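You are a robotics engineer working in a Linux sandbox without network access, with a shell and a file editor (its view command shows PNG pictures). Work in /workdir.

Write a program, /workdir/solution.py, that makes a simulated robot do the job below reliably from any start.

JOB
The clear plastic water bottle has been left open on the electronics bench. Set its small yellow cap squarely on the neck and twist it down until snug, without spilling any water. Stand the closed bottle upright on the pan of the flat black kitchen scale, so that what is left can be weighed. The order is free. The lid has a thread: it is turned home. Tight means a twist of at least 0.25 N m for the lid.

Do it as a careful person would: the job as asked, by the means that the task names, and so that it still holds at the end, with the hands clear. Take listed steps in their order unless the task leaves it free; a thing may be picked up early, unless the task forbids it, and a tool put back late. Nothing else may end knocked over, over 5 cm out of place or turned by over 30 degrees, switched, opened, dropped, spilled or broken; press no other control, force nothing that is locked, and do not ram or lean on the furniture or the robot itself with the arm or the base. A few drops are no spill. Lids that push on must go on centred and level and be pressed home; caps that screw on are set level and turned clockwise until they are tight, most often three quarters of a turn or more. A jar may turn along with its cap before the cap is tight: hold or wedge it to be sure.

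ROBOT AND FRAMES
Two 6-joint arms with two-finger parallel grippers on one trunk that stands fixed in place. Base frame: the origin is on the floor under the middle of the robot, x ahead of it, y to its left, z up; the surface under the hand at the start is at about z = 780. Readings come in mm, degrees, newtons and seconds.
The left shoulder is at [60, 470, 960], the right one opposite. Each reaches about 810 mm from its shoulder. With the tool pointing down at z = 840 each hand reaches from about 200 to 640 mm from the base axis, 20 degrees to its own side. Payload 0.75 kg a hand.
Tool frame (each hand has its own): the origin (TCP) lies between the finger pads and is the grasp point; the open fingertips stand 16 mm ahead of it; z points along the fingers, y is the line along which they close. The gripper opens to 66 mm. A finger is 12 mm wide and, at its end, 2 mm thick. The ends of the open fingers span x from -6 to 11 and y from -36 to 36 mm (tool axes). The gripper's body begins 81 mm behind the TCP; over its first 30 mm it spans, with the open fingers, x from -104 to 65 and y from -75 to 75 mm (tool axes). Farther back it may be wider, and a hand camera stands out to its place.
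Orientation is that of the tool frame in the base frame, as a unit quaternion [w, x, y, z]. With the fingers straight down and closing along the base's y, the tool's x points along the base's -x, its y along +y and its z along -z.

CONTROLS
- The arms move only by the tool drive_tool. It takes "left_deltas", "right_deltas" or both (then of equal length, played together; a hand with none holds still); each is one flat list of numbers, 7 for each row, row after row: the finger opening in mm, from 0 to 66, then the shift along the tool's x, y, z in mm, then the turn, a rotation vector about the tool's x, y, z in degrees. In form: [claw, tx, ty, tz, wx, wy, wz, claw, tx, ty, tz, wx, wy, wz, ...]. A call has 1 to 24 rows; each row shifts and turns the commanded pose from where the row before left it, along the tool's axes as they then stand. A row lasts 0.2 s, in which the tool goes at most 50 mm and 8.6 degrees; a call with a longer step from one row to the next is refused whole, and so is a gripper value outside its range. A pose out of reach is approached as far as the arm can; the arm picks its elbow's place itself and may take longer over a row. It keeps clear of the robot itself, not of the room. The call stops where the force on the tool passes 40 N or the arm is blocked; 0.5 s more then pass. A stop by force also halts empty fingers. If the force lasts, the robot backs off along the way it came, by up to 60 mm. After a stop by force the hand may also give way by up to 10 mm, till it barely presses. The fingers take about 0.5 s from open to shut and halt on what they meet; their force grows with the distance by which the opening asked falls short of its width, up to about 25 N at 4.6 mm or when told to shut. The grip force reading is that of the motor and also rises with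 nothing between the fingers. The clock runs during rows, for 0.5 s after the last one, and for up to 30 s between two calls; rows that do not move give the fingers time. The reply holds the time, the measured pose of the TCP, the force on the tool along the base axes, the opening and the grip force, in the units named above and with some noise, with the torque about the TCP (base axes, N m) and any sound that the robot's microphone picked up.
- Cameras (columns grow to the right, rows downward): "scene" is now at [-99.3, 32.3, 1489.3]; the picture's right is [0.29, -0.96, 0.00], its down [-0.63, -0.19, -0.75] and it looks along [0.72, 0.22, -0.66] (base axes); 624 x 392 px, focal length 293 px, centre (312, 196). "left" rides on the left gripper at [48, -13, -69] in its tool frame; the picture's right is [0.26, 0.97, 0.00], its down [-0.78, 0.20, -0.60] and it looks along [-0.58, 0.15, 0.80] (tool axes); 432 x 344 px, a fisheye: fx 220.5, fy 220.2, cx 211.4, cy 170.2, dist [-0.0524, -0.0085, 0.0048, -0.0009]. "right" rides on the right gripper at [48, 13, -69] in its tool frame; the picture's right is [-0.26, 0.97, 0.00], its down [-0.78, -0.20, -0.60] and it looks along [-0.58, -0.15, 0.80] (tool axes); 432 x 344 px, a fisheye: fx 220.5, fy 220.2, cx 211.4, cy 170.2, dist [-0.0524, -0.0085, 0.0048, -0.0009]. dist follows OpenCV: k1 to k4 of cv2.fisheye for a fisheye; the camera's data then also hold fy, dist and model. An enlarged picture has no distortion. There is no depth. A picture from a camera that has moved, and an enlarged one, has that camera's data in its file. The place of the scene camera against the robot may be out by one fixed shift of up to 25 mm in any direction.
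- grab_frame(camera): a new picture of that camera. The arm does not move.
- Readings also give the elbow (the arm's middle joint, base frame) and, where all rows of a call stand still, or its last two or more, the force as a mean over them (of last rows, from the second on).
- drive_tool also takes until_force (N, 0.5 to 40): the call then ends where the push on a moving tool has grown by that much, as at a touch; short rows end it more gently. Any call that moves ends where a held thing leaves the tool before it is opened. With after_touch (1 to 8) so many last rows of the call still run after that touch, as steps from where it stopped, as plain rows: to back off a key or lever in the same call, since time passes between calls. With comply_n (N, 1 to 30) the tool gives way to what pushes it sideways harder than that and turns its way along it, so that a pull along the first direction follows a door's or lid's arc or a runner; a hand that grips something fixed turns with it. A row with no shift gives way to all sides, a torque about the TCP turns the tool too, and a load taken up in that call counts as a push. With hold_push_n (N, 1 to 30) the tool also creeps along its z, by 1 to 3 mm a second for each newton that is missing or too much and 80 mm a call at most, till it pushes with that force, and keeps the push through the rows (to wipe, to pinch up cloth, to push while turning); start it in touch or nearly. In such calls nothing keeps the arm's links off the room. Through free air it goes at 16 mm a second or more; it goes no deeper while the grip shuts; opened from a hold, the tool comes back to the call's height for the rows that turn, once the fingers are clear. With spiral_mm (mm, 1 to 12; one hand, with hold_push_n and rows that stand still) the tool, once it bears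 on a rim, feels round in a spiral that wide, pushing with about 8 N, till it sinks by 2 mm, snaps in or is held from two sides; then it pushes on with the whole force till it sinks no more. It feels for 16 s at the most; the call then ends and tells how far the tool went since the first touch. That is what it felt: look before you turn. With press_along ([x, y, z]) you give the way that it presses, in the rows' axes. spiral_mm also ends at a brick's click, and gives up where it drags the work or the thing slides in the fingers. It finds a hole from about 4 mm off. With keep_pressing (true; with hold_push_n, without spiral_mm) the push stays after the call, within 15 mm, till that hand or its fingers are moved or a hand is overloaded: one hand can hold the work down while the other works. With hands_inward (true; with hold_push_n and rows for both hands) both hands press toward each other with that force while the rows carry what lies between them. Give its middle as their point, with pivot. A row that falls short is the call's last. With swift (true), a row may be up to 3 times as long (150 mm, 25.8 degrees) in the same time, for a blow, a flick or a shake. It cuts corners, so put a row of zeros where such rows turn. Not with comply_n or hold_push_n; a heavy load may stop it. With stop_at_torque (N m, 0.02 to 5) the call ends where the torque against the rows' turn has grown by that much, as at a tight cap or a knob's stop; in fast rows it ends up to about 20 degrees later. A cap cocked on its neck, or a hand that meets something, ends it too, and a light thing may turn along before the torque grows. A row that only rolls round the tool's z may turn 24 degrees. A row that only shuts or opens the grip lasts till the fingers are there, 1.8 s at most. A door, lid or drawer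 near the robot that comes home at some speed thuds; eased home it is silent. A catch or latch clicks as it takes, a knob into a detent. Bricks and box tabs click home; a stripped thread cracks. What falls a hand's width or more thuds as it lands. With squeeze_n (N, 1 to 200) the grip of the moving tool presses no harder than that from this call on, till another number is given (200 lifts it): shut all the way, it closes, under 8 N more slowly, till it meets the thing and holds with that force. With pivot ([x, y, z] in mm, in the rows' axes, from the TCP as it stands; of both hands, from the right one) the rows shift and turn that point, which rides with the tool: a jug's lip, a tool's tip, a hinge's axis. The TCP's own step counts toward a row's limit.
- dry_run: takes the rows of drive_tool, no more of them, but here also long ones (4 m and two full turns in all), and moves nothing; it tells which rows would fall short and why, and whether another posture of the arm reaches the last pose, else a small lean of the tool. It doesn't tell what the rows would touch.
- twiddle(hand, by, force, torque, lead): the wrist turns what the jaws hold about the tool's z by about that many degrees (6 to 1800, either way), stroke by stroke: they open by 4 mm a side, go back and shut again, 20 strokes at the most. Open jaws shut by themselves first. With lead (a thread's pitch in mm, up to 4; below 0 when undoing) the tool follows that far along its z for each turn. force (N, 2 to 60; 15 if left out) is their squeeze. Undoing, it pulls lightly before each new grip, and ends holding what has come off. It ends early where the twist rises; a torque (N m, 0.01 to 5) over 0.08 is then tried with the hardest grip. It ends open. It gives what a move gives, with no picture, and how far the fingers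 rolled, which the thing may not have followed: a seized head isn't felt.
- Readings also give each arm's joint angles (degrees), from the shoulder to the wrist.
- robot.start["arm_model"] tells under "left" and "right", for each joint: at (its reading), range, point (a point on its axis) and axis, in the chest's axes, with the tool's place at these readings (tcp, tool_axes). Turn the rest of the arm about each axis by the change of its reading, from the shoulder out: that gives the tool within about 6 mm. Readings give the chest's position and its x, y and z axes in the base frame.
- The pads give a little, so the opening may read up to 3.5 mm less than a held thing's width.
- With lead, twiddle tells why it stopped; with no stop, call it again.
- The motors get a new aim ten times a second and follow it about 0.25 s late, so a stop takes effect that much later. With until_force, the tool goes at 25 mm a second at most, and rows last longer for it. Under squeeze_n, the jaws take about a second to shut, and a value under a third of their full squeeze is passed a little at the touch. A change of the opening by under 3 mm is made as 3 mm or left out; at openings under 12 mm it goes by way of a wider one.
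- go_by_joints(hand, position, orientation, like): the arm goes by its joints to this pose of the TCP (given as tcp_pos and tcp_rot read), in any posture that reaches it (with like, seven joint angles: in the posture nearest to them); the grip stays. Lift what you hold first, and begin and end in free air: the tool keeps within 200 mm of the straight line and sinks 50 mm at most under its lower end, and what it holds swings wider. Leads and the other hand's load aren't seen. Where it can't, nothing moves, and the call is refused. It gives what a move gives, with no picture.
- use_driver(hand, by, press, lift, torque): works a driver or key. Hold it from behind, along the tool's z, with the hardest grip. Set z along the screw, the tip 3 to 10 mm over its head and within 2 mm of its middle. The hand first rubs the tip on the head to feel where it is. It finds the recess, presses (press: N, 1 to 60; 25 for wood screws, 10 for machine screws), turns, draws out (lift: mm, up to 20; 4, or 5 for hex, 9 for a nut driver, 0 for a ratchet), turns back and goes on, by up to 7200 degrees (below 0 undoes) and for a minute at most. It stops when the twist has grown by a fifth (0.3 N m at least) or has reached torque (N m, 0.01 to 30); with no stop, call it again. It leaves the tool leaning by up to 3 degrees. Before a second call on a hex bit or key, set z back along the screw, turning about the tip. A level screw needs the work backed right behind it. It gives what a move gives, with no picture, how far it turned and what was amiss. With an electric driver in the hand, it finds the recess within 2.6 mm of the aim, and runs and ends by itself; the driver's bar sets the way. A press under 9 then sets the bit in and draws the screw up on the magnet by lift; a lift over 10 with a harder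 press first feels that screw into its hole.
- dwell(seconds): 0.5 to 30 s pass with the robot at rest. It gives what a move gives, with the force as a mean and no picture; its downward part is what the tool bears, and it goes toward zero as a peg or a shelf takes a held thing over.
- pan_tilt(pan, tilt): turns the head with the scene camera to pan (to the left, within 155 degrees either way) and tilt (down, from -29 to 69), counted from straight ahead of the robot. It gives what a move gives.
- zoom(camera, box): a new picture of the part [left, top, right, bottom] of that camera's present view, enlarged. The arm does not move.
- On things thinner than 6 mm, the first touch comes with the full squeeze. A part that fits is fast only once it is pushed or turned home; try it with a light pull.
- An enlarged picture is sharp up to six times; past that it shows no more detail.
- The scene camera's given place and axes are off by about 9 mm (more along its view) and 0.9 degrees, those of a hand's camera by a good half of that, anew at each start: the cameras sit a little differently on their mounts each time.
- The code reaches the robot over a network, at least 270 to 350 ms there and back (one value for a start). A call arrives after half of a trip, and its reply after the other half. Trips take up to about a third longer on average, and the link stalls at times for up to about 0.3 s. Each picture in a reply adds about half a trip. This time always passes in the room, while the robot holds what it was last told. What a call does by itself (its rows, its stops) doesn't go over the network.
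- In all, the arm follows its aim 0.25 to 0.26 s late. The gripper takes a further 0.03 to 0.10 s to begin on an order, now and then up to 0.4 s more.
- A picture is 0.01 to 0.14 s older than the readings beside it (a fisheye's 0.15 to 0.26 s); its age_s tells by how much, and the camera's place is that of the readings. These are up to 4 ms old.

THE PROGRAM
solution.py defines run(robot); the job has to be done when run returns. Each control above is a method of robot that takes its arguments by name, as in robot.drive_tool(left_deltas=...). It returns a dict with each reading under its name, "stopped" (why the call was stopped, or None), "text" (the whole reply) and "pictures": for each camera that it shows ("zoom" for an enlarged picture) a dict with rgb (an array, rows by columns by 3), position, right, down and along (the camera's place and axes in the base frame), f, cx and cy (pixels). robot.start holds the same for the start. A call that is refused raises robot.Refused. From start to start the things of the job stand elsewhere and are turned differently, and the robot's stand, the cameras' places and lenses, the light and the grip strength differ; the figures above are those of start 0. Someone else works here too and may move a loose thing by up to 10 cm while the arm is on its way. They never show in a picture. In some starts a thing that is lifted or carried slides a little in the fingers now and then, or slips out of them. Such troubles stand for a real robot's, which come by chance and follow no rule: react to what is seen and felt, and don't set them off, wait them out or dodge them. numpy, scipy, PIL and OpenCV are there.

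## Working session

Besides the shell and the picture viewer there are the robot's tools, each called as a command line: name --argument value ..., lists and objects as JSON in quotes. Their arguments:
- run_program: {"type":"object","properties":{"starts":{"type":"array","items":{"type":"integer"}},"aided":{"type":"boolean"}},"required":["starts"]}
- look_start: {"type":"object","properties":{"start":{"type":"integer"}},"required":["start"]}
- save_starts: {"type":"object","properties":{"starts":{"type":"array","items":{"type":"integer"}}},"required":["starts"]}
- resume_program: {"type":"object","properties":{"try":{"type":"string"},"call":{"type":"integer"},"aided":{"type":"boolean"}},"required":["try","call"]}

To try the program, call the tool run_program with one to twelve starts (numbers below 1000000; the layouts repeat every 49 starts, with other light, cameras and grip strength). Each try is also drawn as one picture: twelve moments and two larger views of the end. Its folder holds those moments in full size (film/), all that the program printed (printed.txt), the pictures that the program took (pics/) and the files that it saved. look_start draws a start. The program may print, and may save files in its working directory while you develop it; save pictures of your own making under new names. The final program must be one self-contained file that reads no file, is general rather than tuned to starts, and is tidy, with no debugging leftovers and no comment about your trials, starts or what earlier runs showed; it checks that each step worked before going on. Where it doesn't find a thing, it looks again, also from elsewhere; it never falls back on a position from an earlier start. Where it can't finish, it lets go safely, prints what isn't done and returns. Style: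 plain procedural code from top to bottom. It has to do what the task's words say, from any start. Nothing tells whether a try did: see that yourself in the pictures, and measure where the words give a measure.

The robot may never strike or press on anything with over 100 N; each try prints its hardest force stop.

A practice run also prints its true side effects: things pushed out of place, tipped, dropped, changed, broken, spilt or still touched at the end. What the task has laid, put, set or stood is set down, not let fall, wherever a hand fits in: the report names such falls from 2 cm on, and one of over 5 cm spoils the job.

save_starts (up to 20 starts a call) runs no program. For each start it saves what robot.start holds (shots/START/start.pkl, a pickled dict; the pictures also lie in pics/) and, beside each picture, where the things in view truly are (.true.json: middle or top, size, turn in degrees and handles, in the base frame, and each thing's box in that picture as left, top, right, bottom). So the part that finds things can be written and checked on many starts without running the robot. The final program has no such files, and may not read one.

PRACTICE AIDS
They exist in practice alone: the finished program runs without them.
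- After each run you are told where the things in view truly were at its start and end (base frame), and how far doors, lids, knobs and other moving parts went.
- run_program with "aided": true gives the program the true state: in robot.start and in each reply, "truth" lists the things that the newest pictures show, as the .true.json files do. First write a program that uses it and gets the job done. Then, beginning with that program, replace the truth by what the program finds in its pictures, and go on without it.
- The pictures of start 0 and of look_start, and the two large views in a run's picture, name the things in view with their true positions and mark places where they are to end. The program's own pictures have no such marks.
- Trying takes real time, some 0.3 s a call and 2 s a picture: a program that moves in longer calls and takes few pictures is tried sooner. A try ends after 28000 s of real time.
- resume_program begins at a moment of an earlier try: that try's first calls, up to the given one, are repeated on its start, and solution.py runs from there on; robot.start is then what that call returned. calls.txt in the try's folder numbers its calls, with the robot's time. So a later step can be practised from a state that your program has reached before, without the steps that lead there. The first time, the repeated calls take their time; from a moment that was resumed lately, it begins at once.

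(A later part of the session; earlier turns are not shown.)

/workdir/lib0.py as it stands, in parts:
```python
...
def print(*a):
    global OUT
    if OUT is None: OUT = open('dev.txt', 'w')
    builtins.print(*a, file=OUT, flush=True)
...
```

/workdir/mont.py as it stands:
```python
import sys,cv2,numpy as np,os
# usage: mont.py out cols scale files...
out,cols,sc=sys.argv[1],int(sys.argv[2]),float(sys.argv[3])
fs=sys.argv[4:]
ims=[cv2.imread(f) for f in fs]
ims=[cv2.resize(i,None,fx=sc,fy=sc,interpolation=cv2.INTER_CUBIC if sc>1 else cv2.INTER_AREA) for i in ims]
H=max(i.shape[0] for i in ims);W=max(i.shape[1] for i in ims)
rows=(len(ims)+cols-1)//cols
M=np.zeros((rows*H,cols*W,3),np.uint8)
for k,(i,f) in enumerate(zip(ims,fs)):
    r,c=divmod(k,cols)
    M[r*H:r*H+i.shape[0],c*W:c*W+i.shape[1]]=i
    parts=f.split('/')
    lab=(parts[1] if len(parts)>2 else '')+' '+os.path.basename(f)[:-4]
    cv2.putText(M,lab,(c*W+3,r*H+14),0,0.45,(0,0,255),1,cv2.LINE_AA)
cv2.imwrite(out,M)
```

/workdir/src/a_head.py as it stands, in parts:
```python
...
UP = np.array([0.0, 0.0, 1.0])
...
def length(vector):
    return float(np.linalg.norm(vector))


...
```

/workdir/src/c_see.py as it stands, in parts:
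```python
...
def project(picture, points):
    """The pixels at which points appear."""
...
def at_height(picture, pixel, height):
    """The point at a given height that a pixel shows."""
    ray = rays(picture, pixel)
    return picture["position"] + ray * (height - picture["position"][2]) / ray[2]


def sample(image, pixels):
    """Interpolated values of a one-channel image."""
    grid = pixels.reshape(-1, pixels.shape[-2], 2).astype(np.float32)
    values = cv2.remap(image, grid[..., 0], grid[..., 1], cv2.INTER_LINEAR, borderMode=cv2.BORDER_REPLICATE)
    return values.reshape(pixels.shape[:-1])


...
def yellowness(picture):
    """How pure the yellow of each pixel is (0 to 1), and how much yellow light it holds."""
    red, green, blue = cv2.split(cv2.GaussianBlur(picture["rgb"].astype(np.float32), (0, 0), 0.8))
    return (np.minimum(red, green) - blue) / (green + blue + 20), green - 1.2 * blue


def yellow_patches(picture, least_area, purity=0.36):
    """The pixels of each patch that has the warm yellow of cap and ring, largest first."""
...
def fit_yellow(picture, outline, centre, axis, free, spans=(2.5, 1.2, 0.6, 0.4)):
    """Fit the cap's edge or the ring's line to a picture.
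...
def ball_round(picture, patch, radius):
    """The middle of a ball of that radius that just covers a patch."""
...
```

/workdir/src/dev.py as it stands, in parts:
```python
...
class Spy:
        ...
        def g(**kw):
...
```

run_program --starts '[1,2,5,9,11,14,17,22]' --aided true

```text
start 1: the program ran to its end; ended at 12 s after 10 calls; force stops 0; side effects: none; picture: runs/016_start1/film.png
truly, at the start (base frame, mm): water bottle middle [373.0, -65.0, 886.0], turned 104.0 degrees; kitchen scale pan top [675.0, -140.0, 798.0], turned -90.0 degrees; lid middle [450.0, -100.0, 786.0], turned -90.0 degrees; kitchen scale tare button middle [571.0, -195.0, 799.0], slid to -0.0 (shut 0.0, open 2.0)
truly, at the end (base frame, mm): water bottle middle [373.0, -65.0, 886.0], turned 104.0 degrees; kitchen scale pan top [675.0, -140.0, 798.0], turned -90.0 degrees; propeller tray middle [577.0, 500.0, 789.0], turned -90.0 degrees; radio transmitter middle [649.0, 140.0, 800.0], turned -90.0 degrees
truly, parts that move: kitchen scale tare button slides from 0 (shut) to 2 (open) mm: -0 at the start, -0 to -0 on the way, -0 at the end; throttle stick turns from 0 (shut) to 48 (open) degrees: -0 at the start, -0 to -0 on the way, -0 at the end; arming switch turns from 0 (shut) to 40 (open) degrees: -0 at the start, -0 to -0 on the way, -0 at the end; radio power key slides from 0 (shut) to 2 (open) mm: -0 at the start, -0 to -0 on the way, -0 at the end

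start 2: the program ran to its end; ended at 12 s after 10 calls; force stops 0; side effects: none; picture: runs/016_start2/film.png
truly, at the start (base frame, mm): water bottle middle [451.0, -53.0, 886.0], turned 20.0 degrees; kitchen scale pan top [675.0, -190.0, 798.0], turned -90.0 degrees; lid middle [450.0, -150.0, 786.0], turned -90.0 degrees
truly, at the end (base frame, mm): water bottle middle [451.0, -53.0, 886.0], turned 20.0 degrees; kitchen scale pan top [675.0, -190.0, 798.0], turned -90.0 degrees; propeller tray middle [577.0, 450.0, 789.0], turned -90.0 degrees; lid middle [450.0, -150.0, 786.0], turned -90.0 degrees
truly, parts that move: throttle stick turns from 0 (shut) to 48 (open) degrees: -0 at the start, -0 to -0 on the way, -0 at the end; arming switch turns from 0 (shut) to 40 (open) degrees: -0 at the start, -0 to -0 on the way, -0 at the end; kitchen scale tare button slides from 0 (shut) to 2 (open) mm: -0 at the start, -0 to -0 on the way, -0 at the end

start 5: the program ran to its end; ended at 13 s after 10 calls; force stops 0; side effects: none; picture: runs/016_start5/film.png
truly, at the start (base frame, mm): water bottle middle [362.0, -21.0, 886.0], turned 92.0 degrees; kitchen scale pan top [675.0, -140.0, 798.0], turned -90.0 degrees; lid middle [450.0, -100.0, 786.0], turned -90.0 degrees
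truly, at the end (base frame, mm): water bottle middle [362.0, -21.0, 886.0], turned 92.0 degrees; kitchen scale pan top [675.0, -140.0, 798.0], turned -90.0 degrees; propeller tray middle [577.0, 500.0, 789.0], turned -90.0 degrees; radio transmitter middle [649.0, 140.0, 800.0], turned -90.0 degrees
truly, parts that move: throttle stick turns from 0 (shut) to 48 (open) degrees: -0 at the start, -0 to -0 on the way, -0 at the end; arming switch turns from 0 (shut) to 40 (open) degrees: -0 at the start, -0 to -0 on the way, -0 at the end; radio power key slides from 0 (shut) to 2 (open) mm: -0 at the start, -0 to -0 on the way, -0 at the end

start 9: the program ran to its end; ended at 13 s after 10 calls; force stops 0; side effects: none; picture: runs/016_start9/film.png
truly, at the start (base frame, mm): water bottle middle [386.0, 25.0, 886.0], turned 132.0 degrees; kitchen scale pan top [675.0, -140.0, 798.0], turned -90.0 degrees; lid middle [450.0, -100.0, 786.0], turned -90.0 degrees
truly, at the end (base frame, mm): water bottle middle [386.0, 25.0, 886.0], turned 132.0 degrees; kitchen scale pan top [675.0, -140.0, 798.0], turned -90.0 degrees; propeller tray middle [577.0, 500.0, 789.0], turned -90.0 degrees; radio transmitter middle [649.0, 140.0, 800.0], turned -90.0 degrees
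truly, parts that move: throttle stick turns from 0 (shut) to 48 (open) degrees: -0 at the start, -0 to -0 on the way, -0 at the end; arming switch turns from 0 (shut) to 40 (open) degrees: -0 at the start, -0 to -0 on the way, -0 at the end; radio power key slides from 0 (shut) to 2 (open) mm: -0 at the start, -0 to -0 on the way, -0 at the end; pitch stick turns from 0 (shut) to 24 (open) degrees: -0 at the start, -0 to -0 on the way, -0 at the end

start 11: the program ran to its end; ended at 12 s after 10 calls; force stops 0; side effects: none; picture: runs/016_start11/film.png
truly, at the start (base frame, mm): water bottle middle [497.0, 96.0, 886.0], turned 67.0 degrees; kitchen scale pan top [675.0, -140.0, 798.0], turned -90.0 degrees; lid middle [450.0, -100.0, 786.0], turned -90.0 degrees; propeller tray middle [577.0, 500.0, 789.0], turned -90.0 degrees
truly, at the end (base frame, mm): water bottle middle [497.0, 96.0, 886.0], turned 67.0 degrees; kitchen scale pan top [675.0, -140.0, 798.0], turned -90.0 degrees; propeller tray middle [577.0, 500.0, 789.0], turned -90.0 degrees; radio transmitter middle [649.0, 140.0, 800.0], turned -90.0 degrees
truly, parts that move: throttle stick turns from 0 (shut) to 48 (open) degrees: -0 at the start, -0 to -0 on the way, -0 at the end; arming switch turns from 0 (shut) to 40 (open) degrees: -0 at the start, -0 to -0 on the way, -0 at the end; radio power key slides from 0 (shut) to 2 (open) mm: -0 at the start, -0 to -0 on the way, -0 at the end; pitch stick turns from 0 (shut) to 24 (open) degrees: -0 at the start, -0 to -0 on the way, -0 at the end

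start 14: the program ran to its end; ended at 13 s after 10 calls; force stops 0; side effects: none; picture: runs/016_start14/film.png
truly, at the start (base frame, mm): water bottle middle [387.0, 77.0, 886.0], turned -104.0 degrees; kitchen scale pan top [675.0, -90.0, 798.0], turned -90.0 degrees; lid middle [450.0, -50.0, 786.0], turned -90.0 degrees
truly, at the end (base frame, mm): water bottle middle [387.0, 77.0, 886.0], turned -104.0 degrees; kitchen scale pan top [675.0, -90.0, 798.0], turned -90.0 degrees; propeller tray middle [577.0, 550.0, 789.0], turned -90.0 degrees; radio transmitter middle [649.0, 190.0, 800.0], turned -90.0 degrees
truly, parts that move: throttle stick turns from 0 (shut) to 48 (open) degrees: -0 at the start, -0 to -0 on the way, -0 at the end; arming switch turns from 0 (shut) to 40 (open) degrees: -0 at the start, -0 to -0 on the way, -0 at the end; radio power key slides from 0 (shut) to 2 (open) mm: -0 at the start, -0 to -0 on the way, -0 at the end; pitch stick turns from 0 (shut) to 24 (open) degrees: -0 at the start, -0 to -0 on the way, -0 at the end

start 17: the program ran to its end; ended at 13 s after 10 calls; force stops 0; side effects: none; picture: runs/016_start17/film.png
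truly, at the start (base frame, mm): water bottle middle [488.0, 139.0, 886.0], turned -74.0 degrees; kitchen scale pan top [675.0, -140.0, 798.0], turned -90.0 degrees; lid middle [450.0, -100.0, 786.0], turned -90.0 degrees
truly, at the end (base frame, mm): water bottle middle [488.0, 139.0, 886.0], turned -74.0 degrees; kitchen scale pan top [675.0, -140.0, 798.0], turned -90.0 degrees; propeller tray middle [577.0, 500.0, 789.0], turned -90.0 degrees; radio transmitter middle [649.0, 140.0, 800.0], turned -90.0 degrees
truly, parts that move: radio power key slides from 0 (shut) to 2 (open) mm: -0 at the start, -0 to -0 on the way, -0 at the end; throttle stick turns from 0 (shut) to 48 (open) degrees: -0 at the start, -0 to -0 on the way, -0 at the end; arming switch turns from 0 (shut) to 40 (open) degrees: -0 at the start, -0 to -0 on the way, -0 at the end

start 22: the program ran to its end; ended at 12 s after 10 calls; force stops 0; side effects: none; picture: runs/016_start22/film.png
truly, at the start (base frame, mm): water bottle middle [452.0, 22.0, 886.0], turned 113.0 degrees; kitchen scale pan top [675.0, -190.0, 798.0], turned -90.0 degrees; lid middle [450.0, -150.0, 786.0], turned -90.0 degrees
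truly, at the end (base frame, mm): water bottle middle [452.0, 22.0, 886.0], turned 113.0 degrees; kitchen scale pan top [675.0, -190.0, 798.0], turned -90.0 degrees; propeller tray middle [577.0, 450.0, 789.0], turned -90.0 degrees; lid middle [450.0, -150.0, 786.0], turned -90.0 degrees
truly, parts that move: throttle stick turns from 0 (shut) to 48 (open) degrees: -0 at the start, -0 to -0 on the way, -0 at the end; arming switch turns from 0 (shut) to 40 (open) degrees: -0 at the start, -0 to -0 on the way, -0 at the end; kitchen scale tare button slides from 0 (shut) to 2 (open) mm: -0 at the start, -0 to -0 on the way, -0 at the end
```

```bash
cd /workdir && cat runs/016_start11/dev.txt; ls runs/016_start1/pics | grep png; python3 mont.py view/m.png 4 0.6 runs/016_start1/pics/*scene.png $(for s in 1 2 5 9 11 14 17; do ls runs/016_start$s/pics/*zoom.png | head -1; done)  $(for s in 1 2 5 9; do ls runs/016_start$s/pics/*zoom.png | head -2 | tail -1; done) $(for s in 11 14 17 22; do ls runs/016_start$s/pics/*zoom.png | head -4 | tail -1; done)
```

```text
   2.1 #1  right p [ 280.6 -399.  1100.8] err [0.6 1.  0.8] rerr [ 0.4  0.3 -0.3] F [11.9, 5.2, 7.9] T [0.0, -0.3, -0.11] w 66.0 q [17.4, -23.4, 0.0, 105.5, 0.5, 98.1, 0.0]
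   4.7 #2  left p [ 297.3  382.  1097.5] err [-2.7  2.  -2.5] rerr [ 0.7 -0.   0.2] F [-8.3, 2.9, -8.9] T [-0.18, -0.19, -0.05] w 66.0 q [20.9, -19.5, 0.0, 102.8, -0.8, 97.0, 0.4]
   8.1 #3  left p [ 372.6  349.4 1083.1] err [ 2.6 -0.6 -6.9] rerr [0.7 1.5 0.1] F [9.0, -6.4, 0.1] T [0.09, 0.41, 0.05] w 66.0 q [21.2, -35.1, 0.0, 155.3, 0.2, -28.6, -0.3]
000_left.png
000_right.png
000_scene.png
006_scene.png
007_zoom.png
008_zoom.png
009_zoom.png
010_zoom.png
011_zoom.png
```

View /workdir/view/m.png

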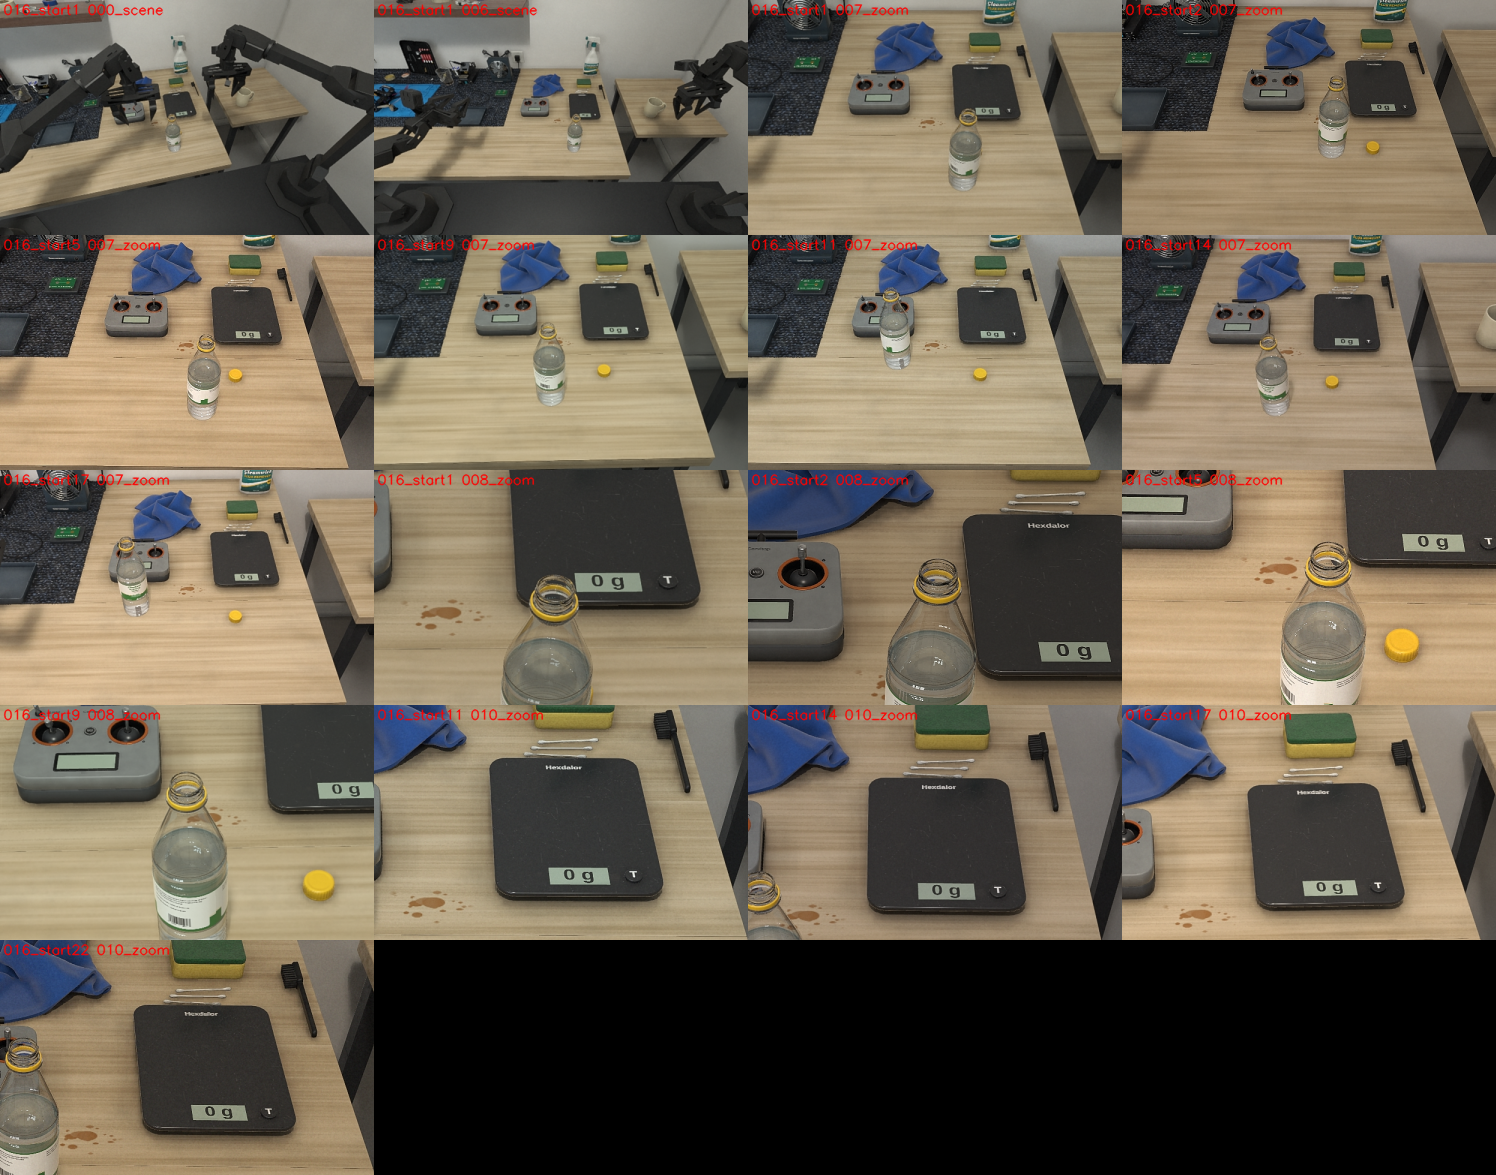

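```bash
cd /workdir && cat > an9.py <<'EOF'
import pickle,sys,glob
exec(''.join(open('src/'+f).read() for f in ('a_head.py','b_move.py','c_see.py')))
np.set_printoptions(precision=1,suppress=True,linewidth=200)
k=0
for run in sorted(glob.glob('runs/016*')):
    L={e['tag']:e for e in pickle.load(open(run+'/log.pkl','rb'))}
    T={t['name']:t for e in L.values() for t in e['truth']}
    p=L['wide']['pic'];pur=yellowness(p)[0]
    print(run,'wood',np.percentile(pur,[50,90,97]).round(2)*100,'B',T['water bottle']['centre'],T.get('lid',{}).get('centre'),p['position'])
    for pa in yellow_patches(p,8,0.33):
        b=ball_round(p,pa,15.5);c=p['rgb'][pa[:,1].astype(int),pa[:,0].astype(int)].mean(0)
        print('    ',len(pa),b,'fill',round(len(pa)/max(1,cv2.contourArea(cv2.convexHull(pa.astype(np.float32)))),2),at_height(p,project(p,b),977)[:2],at_height(p,project(p,b),787)[:2],round(c[1]/c[0],2),pur[pa[:,1].astype(int),pa[:,0].astype(int)].max().round(2))
    for tag,ol,z in (('ring',ring_outline,977),('cap',cap_outline,780)):
        if tag not in L: continue
        q=L[tag]['pic'];t=np.r_[T['water bottle' if tag=='ring' else 'lid']['centre'][:2],z]
        bs=[ball_round(q,pa,16) for pa in yellow_patches(q,80)];b=min(bs,key=lambda b:length(project(q,b)-project(q,t)))
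        c=at_height(q,project(q,b),z+(6 if tag=='cap' else 0));c[2]=z
        c,a,s=fit_yellow(q,ol,c,UP,3);print('  ',tag,b-t,c-t,round(s,2), 'other model', round(fit_yellow(q,cap_outline if tag=='ring' else ring_outline,b,UP,3)[2],2))
    if 'scale' in L:
        q=L['scale']['pic'];c=np.array(T['kitchen scale pan']['top']);g=np.stack(np.meshgrid(-np.arange(-150,150.),-np.arange(-150,150.),indexing='ij'),-1)+c[:2]
        im=sample(q['rgb'].mean(2).astype(np.float32),project(q,np.dstack([g,np.full(g.shape[:2],798.)])))
        cv2.imwrite(f'view/o{k:02d}.png',im);k+=1
EOF
python3 an9.py; python3 mont.py view/m.png 4 1.2 view/o0[0-7].png
```

```text
runs/016_start1 wood [10. 12. 12.] B [373.0, -65.0, 886.0] None [-101.6    0.1 1478.6]
     129 [ 404.5  -75.  1101.3] fill 1.01 [571.2 -99.8] [ 826.  -137.6] 0.87 0.34
     63 [509.3 -76.4 803.3] fill 0.84 [352.2 -56.7] [524.  -78.3] 0.82 0.42
     25 [1610.6 -331.8  203.7] fill 1.22 [ 572.1 -130.5] [ 827.2 -180. ] 0.87 0.34
     20 [2981.9 -713.6 -413.9] fill 1.48 [ 715.6 -189.1] [1025.2 -260.7] 0.8 0.57
   ring [ 388.   -44.2 -412.9] [  85.3   -6.  -105.2] 0.0 other model 0.0Traceback (most recent call last):
  File "/workdir/an9.py", line 15, in <module>
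    q=L[tag]['pic'];t=np.r_[T['water bottle' if tag=='ring' else 'lid']['centre'][:2],z]
                            ~^^^^^^^^^^^^^^^^^^^^^^^^^^^^^^^^^^^^^^^^^^
KeyError: 'lid'
```

View /workdir/view/m.png

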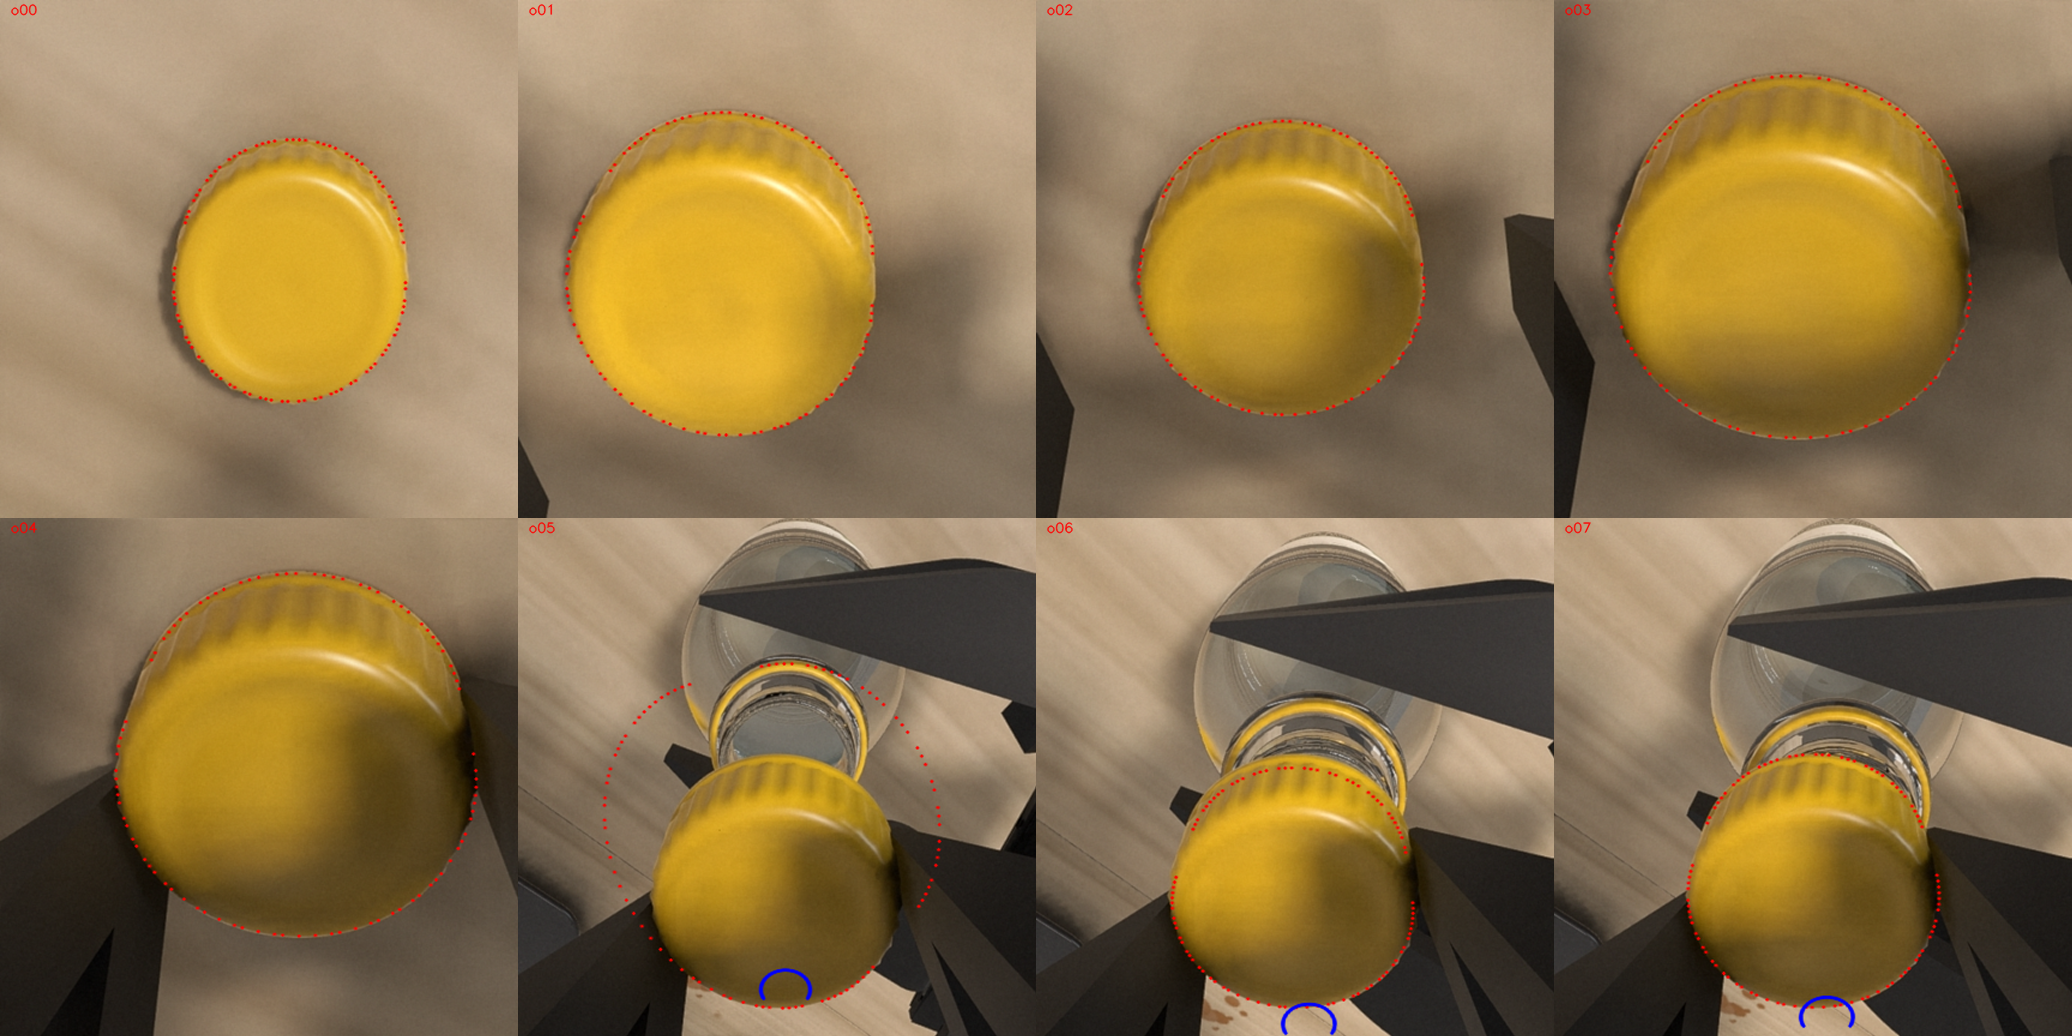

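```bash
cd /workdir && sed -i "s/if tag not in L: continue/if tag not in L or (tag=='cap' and 'lid' not in T): continue/; s/yellow_patches(p,8,0.33)/yellow_patches(p,15,0.25)/; s/yellow_patches(q,80)/yellow_patches(q,80,.27)/" an9.py && python3 an9.py 2>&1 | cut -c1-150 && python3 mont.py view/m.png 4 1 view/o0[0-7].png
```

```text
[ WARN:0@0.315] global loadsave.cpp:1063 imwrite_ Unsupported depth image for selected encoder is fallbacked to CV_8U.
runs/016_start1 wood [10. 12. 12.] B [373.0, -65.0, 886.0] None [-101.6    0.1 1478.6]
     548 [ 211.6  -49.6 1246.5] fill 1.02 [ 575.4 -107.4] [ 831.8 -148.1] 0.89 0.34
     119 [428.9 -66.7 896. ] fill 0.78 [355.1 -57.4] [528.1 -79.2] 0.83 0.42
     53 [ 627.5 -151.6 1043.8] fill 1.16 [ 739.5 -175. ] [1058.1 -241.3] 0.92 0.35
     37 [2127.9 -514.1  110.1] fill 1.28 [ 715.6 -188.4] [1025.1 -259.8] 0.84 0.57
     23 [1319.3 -239.4  631. ] fill 1.1 [ 739.3 -141.7] [1057.8 -195.4] 0.89 0.34
     22 [1088.6 -147.8  227.2] fill 1.0 [375.5 -59.2] [556.2 -81.6] 0.83 0.3
   ring [ 310.3  -34.4 -332. ] [ 54.3  -2.  -70.2] 0.0 other model 0.0
runs/016_start11 wood [ 9. 11. 12.] B [497.0, 96.0, 886.0] None [-101.4   -0.1 1478.7]
     542 [ 217.5  -55.5 1257.4] fill 1.04 [ 621.3 -125.7] [ 895.1 -173.3] 0.9 0.34
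     415 [431.9 -99.1 832.4] fill 1.05 [312.6 -76.9] [ 469.3 -106. ] 0.82 0.59
     71 [587.9 105.3 923.1] fill 0.68 [521.   95.1] [756.8 131.2] 0.84 0.38
     35 [2273.5 -584.   117.2] fill 1.25 [ 773.7 -215.2] [1105.1 -296.7] 0.85 0.54
   ring [ 7.8 -4.1 21.4] [ 9.3 -3.7 18.5] 0.87 other model 0.49
runs/016_start14 wood [ 9. 10. 11.] B [387.0, 77.0, 886.0] None [-101.6   -0.1 1478.4]
     507 [ 215.4  -39.5 1248.9] fill 1.03 [591.  -86.2] [ 853.4 -118.8] 0.86 0.33
     405 [422.6 -48.2 814.9] fill 1.06 [294.5 -36.4] [444.6 -50.2] 0.78 0.59
     100 [432.2  87.4 923.2] fill 0.71 [380.5  79. ] [563.2 109. ] 0.8 0.41
     70 [ 603.5 -127.2 1070.4] fill 1.23 [ 764.8 -156.2] [1093.1 -215.4] 0.89 0.37
     37 [2143.2 -458.3  140.1] fill 1.25 [ 739.5 -171.8] [1058.2 -236.8] 0.82 0.58
     22 [1026.3  184.9  351.6] fill 1.1 [400.3  82.2] [590.4 113.4] 0.8 0.31
     20 [2069.7 -316.3  221.9] fill 1.6 [ 764.9 -126.2] [1093.2 -174. ] 0.86 0.39
   ring [-0.3  2.3  2.2] [-7.8  0.9  9.3] 0.87 other model 0.47
runs/016_start17 wood [11. 12. 13.] B [488.0, 139.0, 886.0] None [-101.4    0.1 1478.8]
     566 [ 213.2  -55.8 1249.7] fill 0.96 [ 587.6 -122.4] [ 848.5 -168.7] 0.86 0.35
     400 [ 430.1 -109.2  809.8] fill 1.06 [297.3 -81.9] [ 448.3 -113. ] 0.79 0.62
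     94 [562.5 144.3 901.7] fill 0.73 [475.9 125.5] [694.5 173. ] 0.81 0.41
     63 [ 662.9 -170.2 1029.6] fill 1.25 [ 752.4 -190.2] [1075.7 -262.3] 0.9 0.36
     34 [2268.4 -581.9   47.5] fill 1.31 [ 729.4 -204. ] [1044.  -281.3] 0.81 0.54
     24 [1523.   352.   118.2] fill 1.66 [497.7 129.9] [724.5 179. ] 0.8 0.32
     21 [1841.9 -363.6  334.8] fill 1.56 [ 751.  -159.5] [1073.8 -219.9] 0.92 0.35
   ring [ 504.4   96.1 -420.3] [  5.8 -11.    0. ] 0.0 other model 0.0
runs/016_start2 wood [11. 13. 13.] B [451.0, -53.0, 886.0] [450.0, -150.0, 786.0] [-101.5   -0.1 1478.5]
     561 [ 194.3  -63.7 1265.6] fill 0.76 [ 595.3 -149.8] [ 859.3 -206.5] 0.85 0.35
     439 [ 402.4 -137.   840.7] fill 1.05 [ 294.7 -107.7] [ 444.8 -148.5] 0.78 0.64
     117 [487.5 -56.9 939.7] fill 0.7 [446.7 -53. ] [654.4 -73. ] 0.81 0.44
     35 [2168.3 -641.8  117.2] fill 1.25 [ 734.7 -236.5] [1051.5 -326. ] 0.84 0.49
     35 [1195.3 -124.4  335.3] fill 1.32 [467.4 -54.6] [682.9 -75.3] 0.81 0.34
     33 [ 854.1 -208.2  891.8] fill 1.38 [ 715.3 -177.9] [1024.7 -245.3] 0.93 0.31
   ring [ 3.2 -0.6  0.8] [-9.5  0.6 12. ] 0.9 other model 0.5
   cap [-25.    6.5  30.7] [-6.5  1.3  1.1] 1.0 other model 0.0
runs/016_start22 wood [12. 14. 14.] B [452.0, 22.0, 886.0] [450.0, -150.0, 786.0] [-101.5   -0.2 1478.7]
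     584 [ 200.2  -73.1 1267.2] fill 0.79 [ 614.2 -173.1] [ 885.3 -238.6] 0.85 0.36
     423 [ 425.9 -155.9  832.6] fill 1.06 [ 308.1 -121.1] [ 463.2 -166.9] 0.77 0.64
     109 [ 337.8 -119.4 1229.6] fill 1.47 [ 783.5 -240.4] [1118.7 -331.3] 0.88 0.49
     106 [499.6   7.6 947.5] fill 0.64 [466.1   7.1] [681.1   9.9] 0.8 0.42
     40 [2068.5 -670.6  208.1] fill 1.29 [ 755.3 -264.9] [1079.8 -365.2] 0.83 0.54
     26 [1059.6 -282.5  782.6] fill 1.37 [ 735.3 -203.7] [1052.2 -280.7] 0.91 0.3
     23 [1230.6   15.4  340.5] fill 1.35 [485.7   6.6] [708.    9.2] 0.81 0.31
     20 [1952.4 1082.9  253.1] fill 0.7 [739.3 443.1] [1057.7  611. ] 0.77 0.33
   ring [ 16.  -14.7   5.7] [ 14.2 -14.8   6. ] 0.82 other model 0.5
   cap [ -3.6 -12.3  26.2] [ 13.5 -17.3  -0.8] 0.99 other model 0.0
runs/016_start5 wood [12. 13. 14.] B [362.0, -21.0, 886.0] None [-101.5    0.1 1478.6]
     612 [ 207.4  -55.9 1265.4] fill 0.99 [ 625.5 -131.6] [ 900.8 -181.5] 0.84 0.35
     447 [ 403.  -101.7  862.4] fill 1.06 [309.2 -82.8] [ 464.7 -114.2] 0.77 0.64
     146 [367.1 -33.2 989.6] fill 0.57 [379.2 -34.1] [561.3 -47. ] 0.81 0.46
     45 [846.5 -68.3 523.8] fill 1.17 [396.5 -35.8] [585.2 -49.4] 0.79 0.37
     31 [2632.3 -691.2  -86.4] fill 1.32 [ 774.7 -221.4] [1106.6 -305.3] 0.81 0.51
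     18 [1636.3 -315.3  460.9] fill 2.25 [ 755.  -155.3] [1079.4 -214.1] 0.9 0.31
   ring [ -2.1 -12.   25.7] [ -8.3 -11.6  31.6] 0.87 other model 0.47
runs/016_start9 wood [11. 12. 13.] B [386.0, 25.0, 886.0] None [-101.6   -0.2 1478.6]
     567 [ 220.9  -51.1 1260.7] fill 1.05 [ 640.8 -117.4] [ 922.  -161.8] 0.91 0.35
     409 [442.3 -95.1 835.5] fill 1.07 [322.7 -74.2] [ 483.4 -102.2] 0.83 0.6
     112 [447.1  28.5 942.8] fill 0.69 [412.   26.7] [606.6  36.9] 0.85 0.4
     25 [1073.4   58.8  376.2] fill 1.61 [433.1  26.6] [635.6  36.8] 0.85 0.31
   ring [22.3  1.1 11.8] [14.2  0.7 18.4] 0.86 other model 0.46
```

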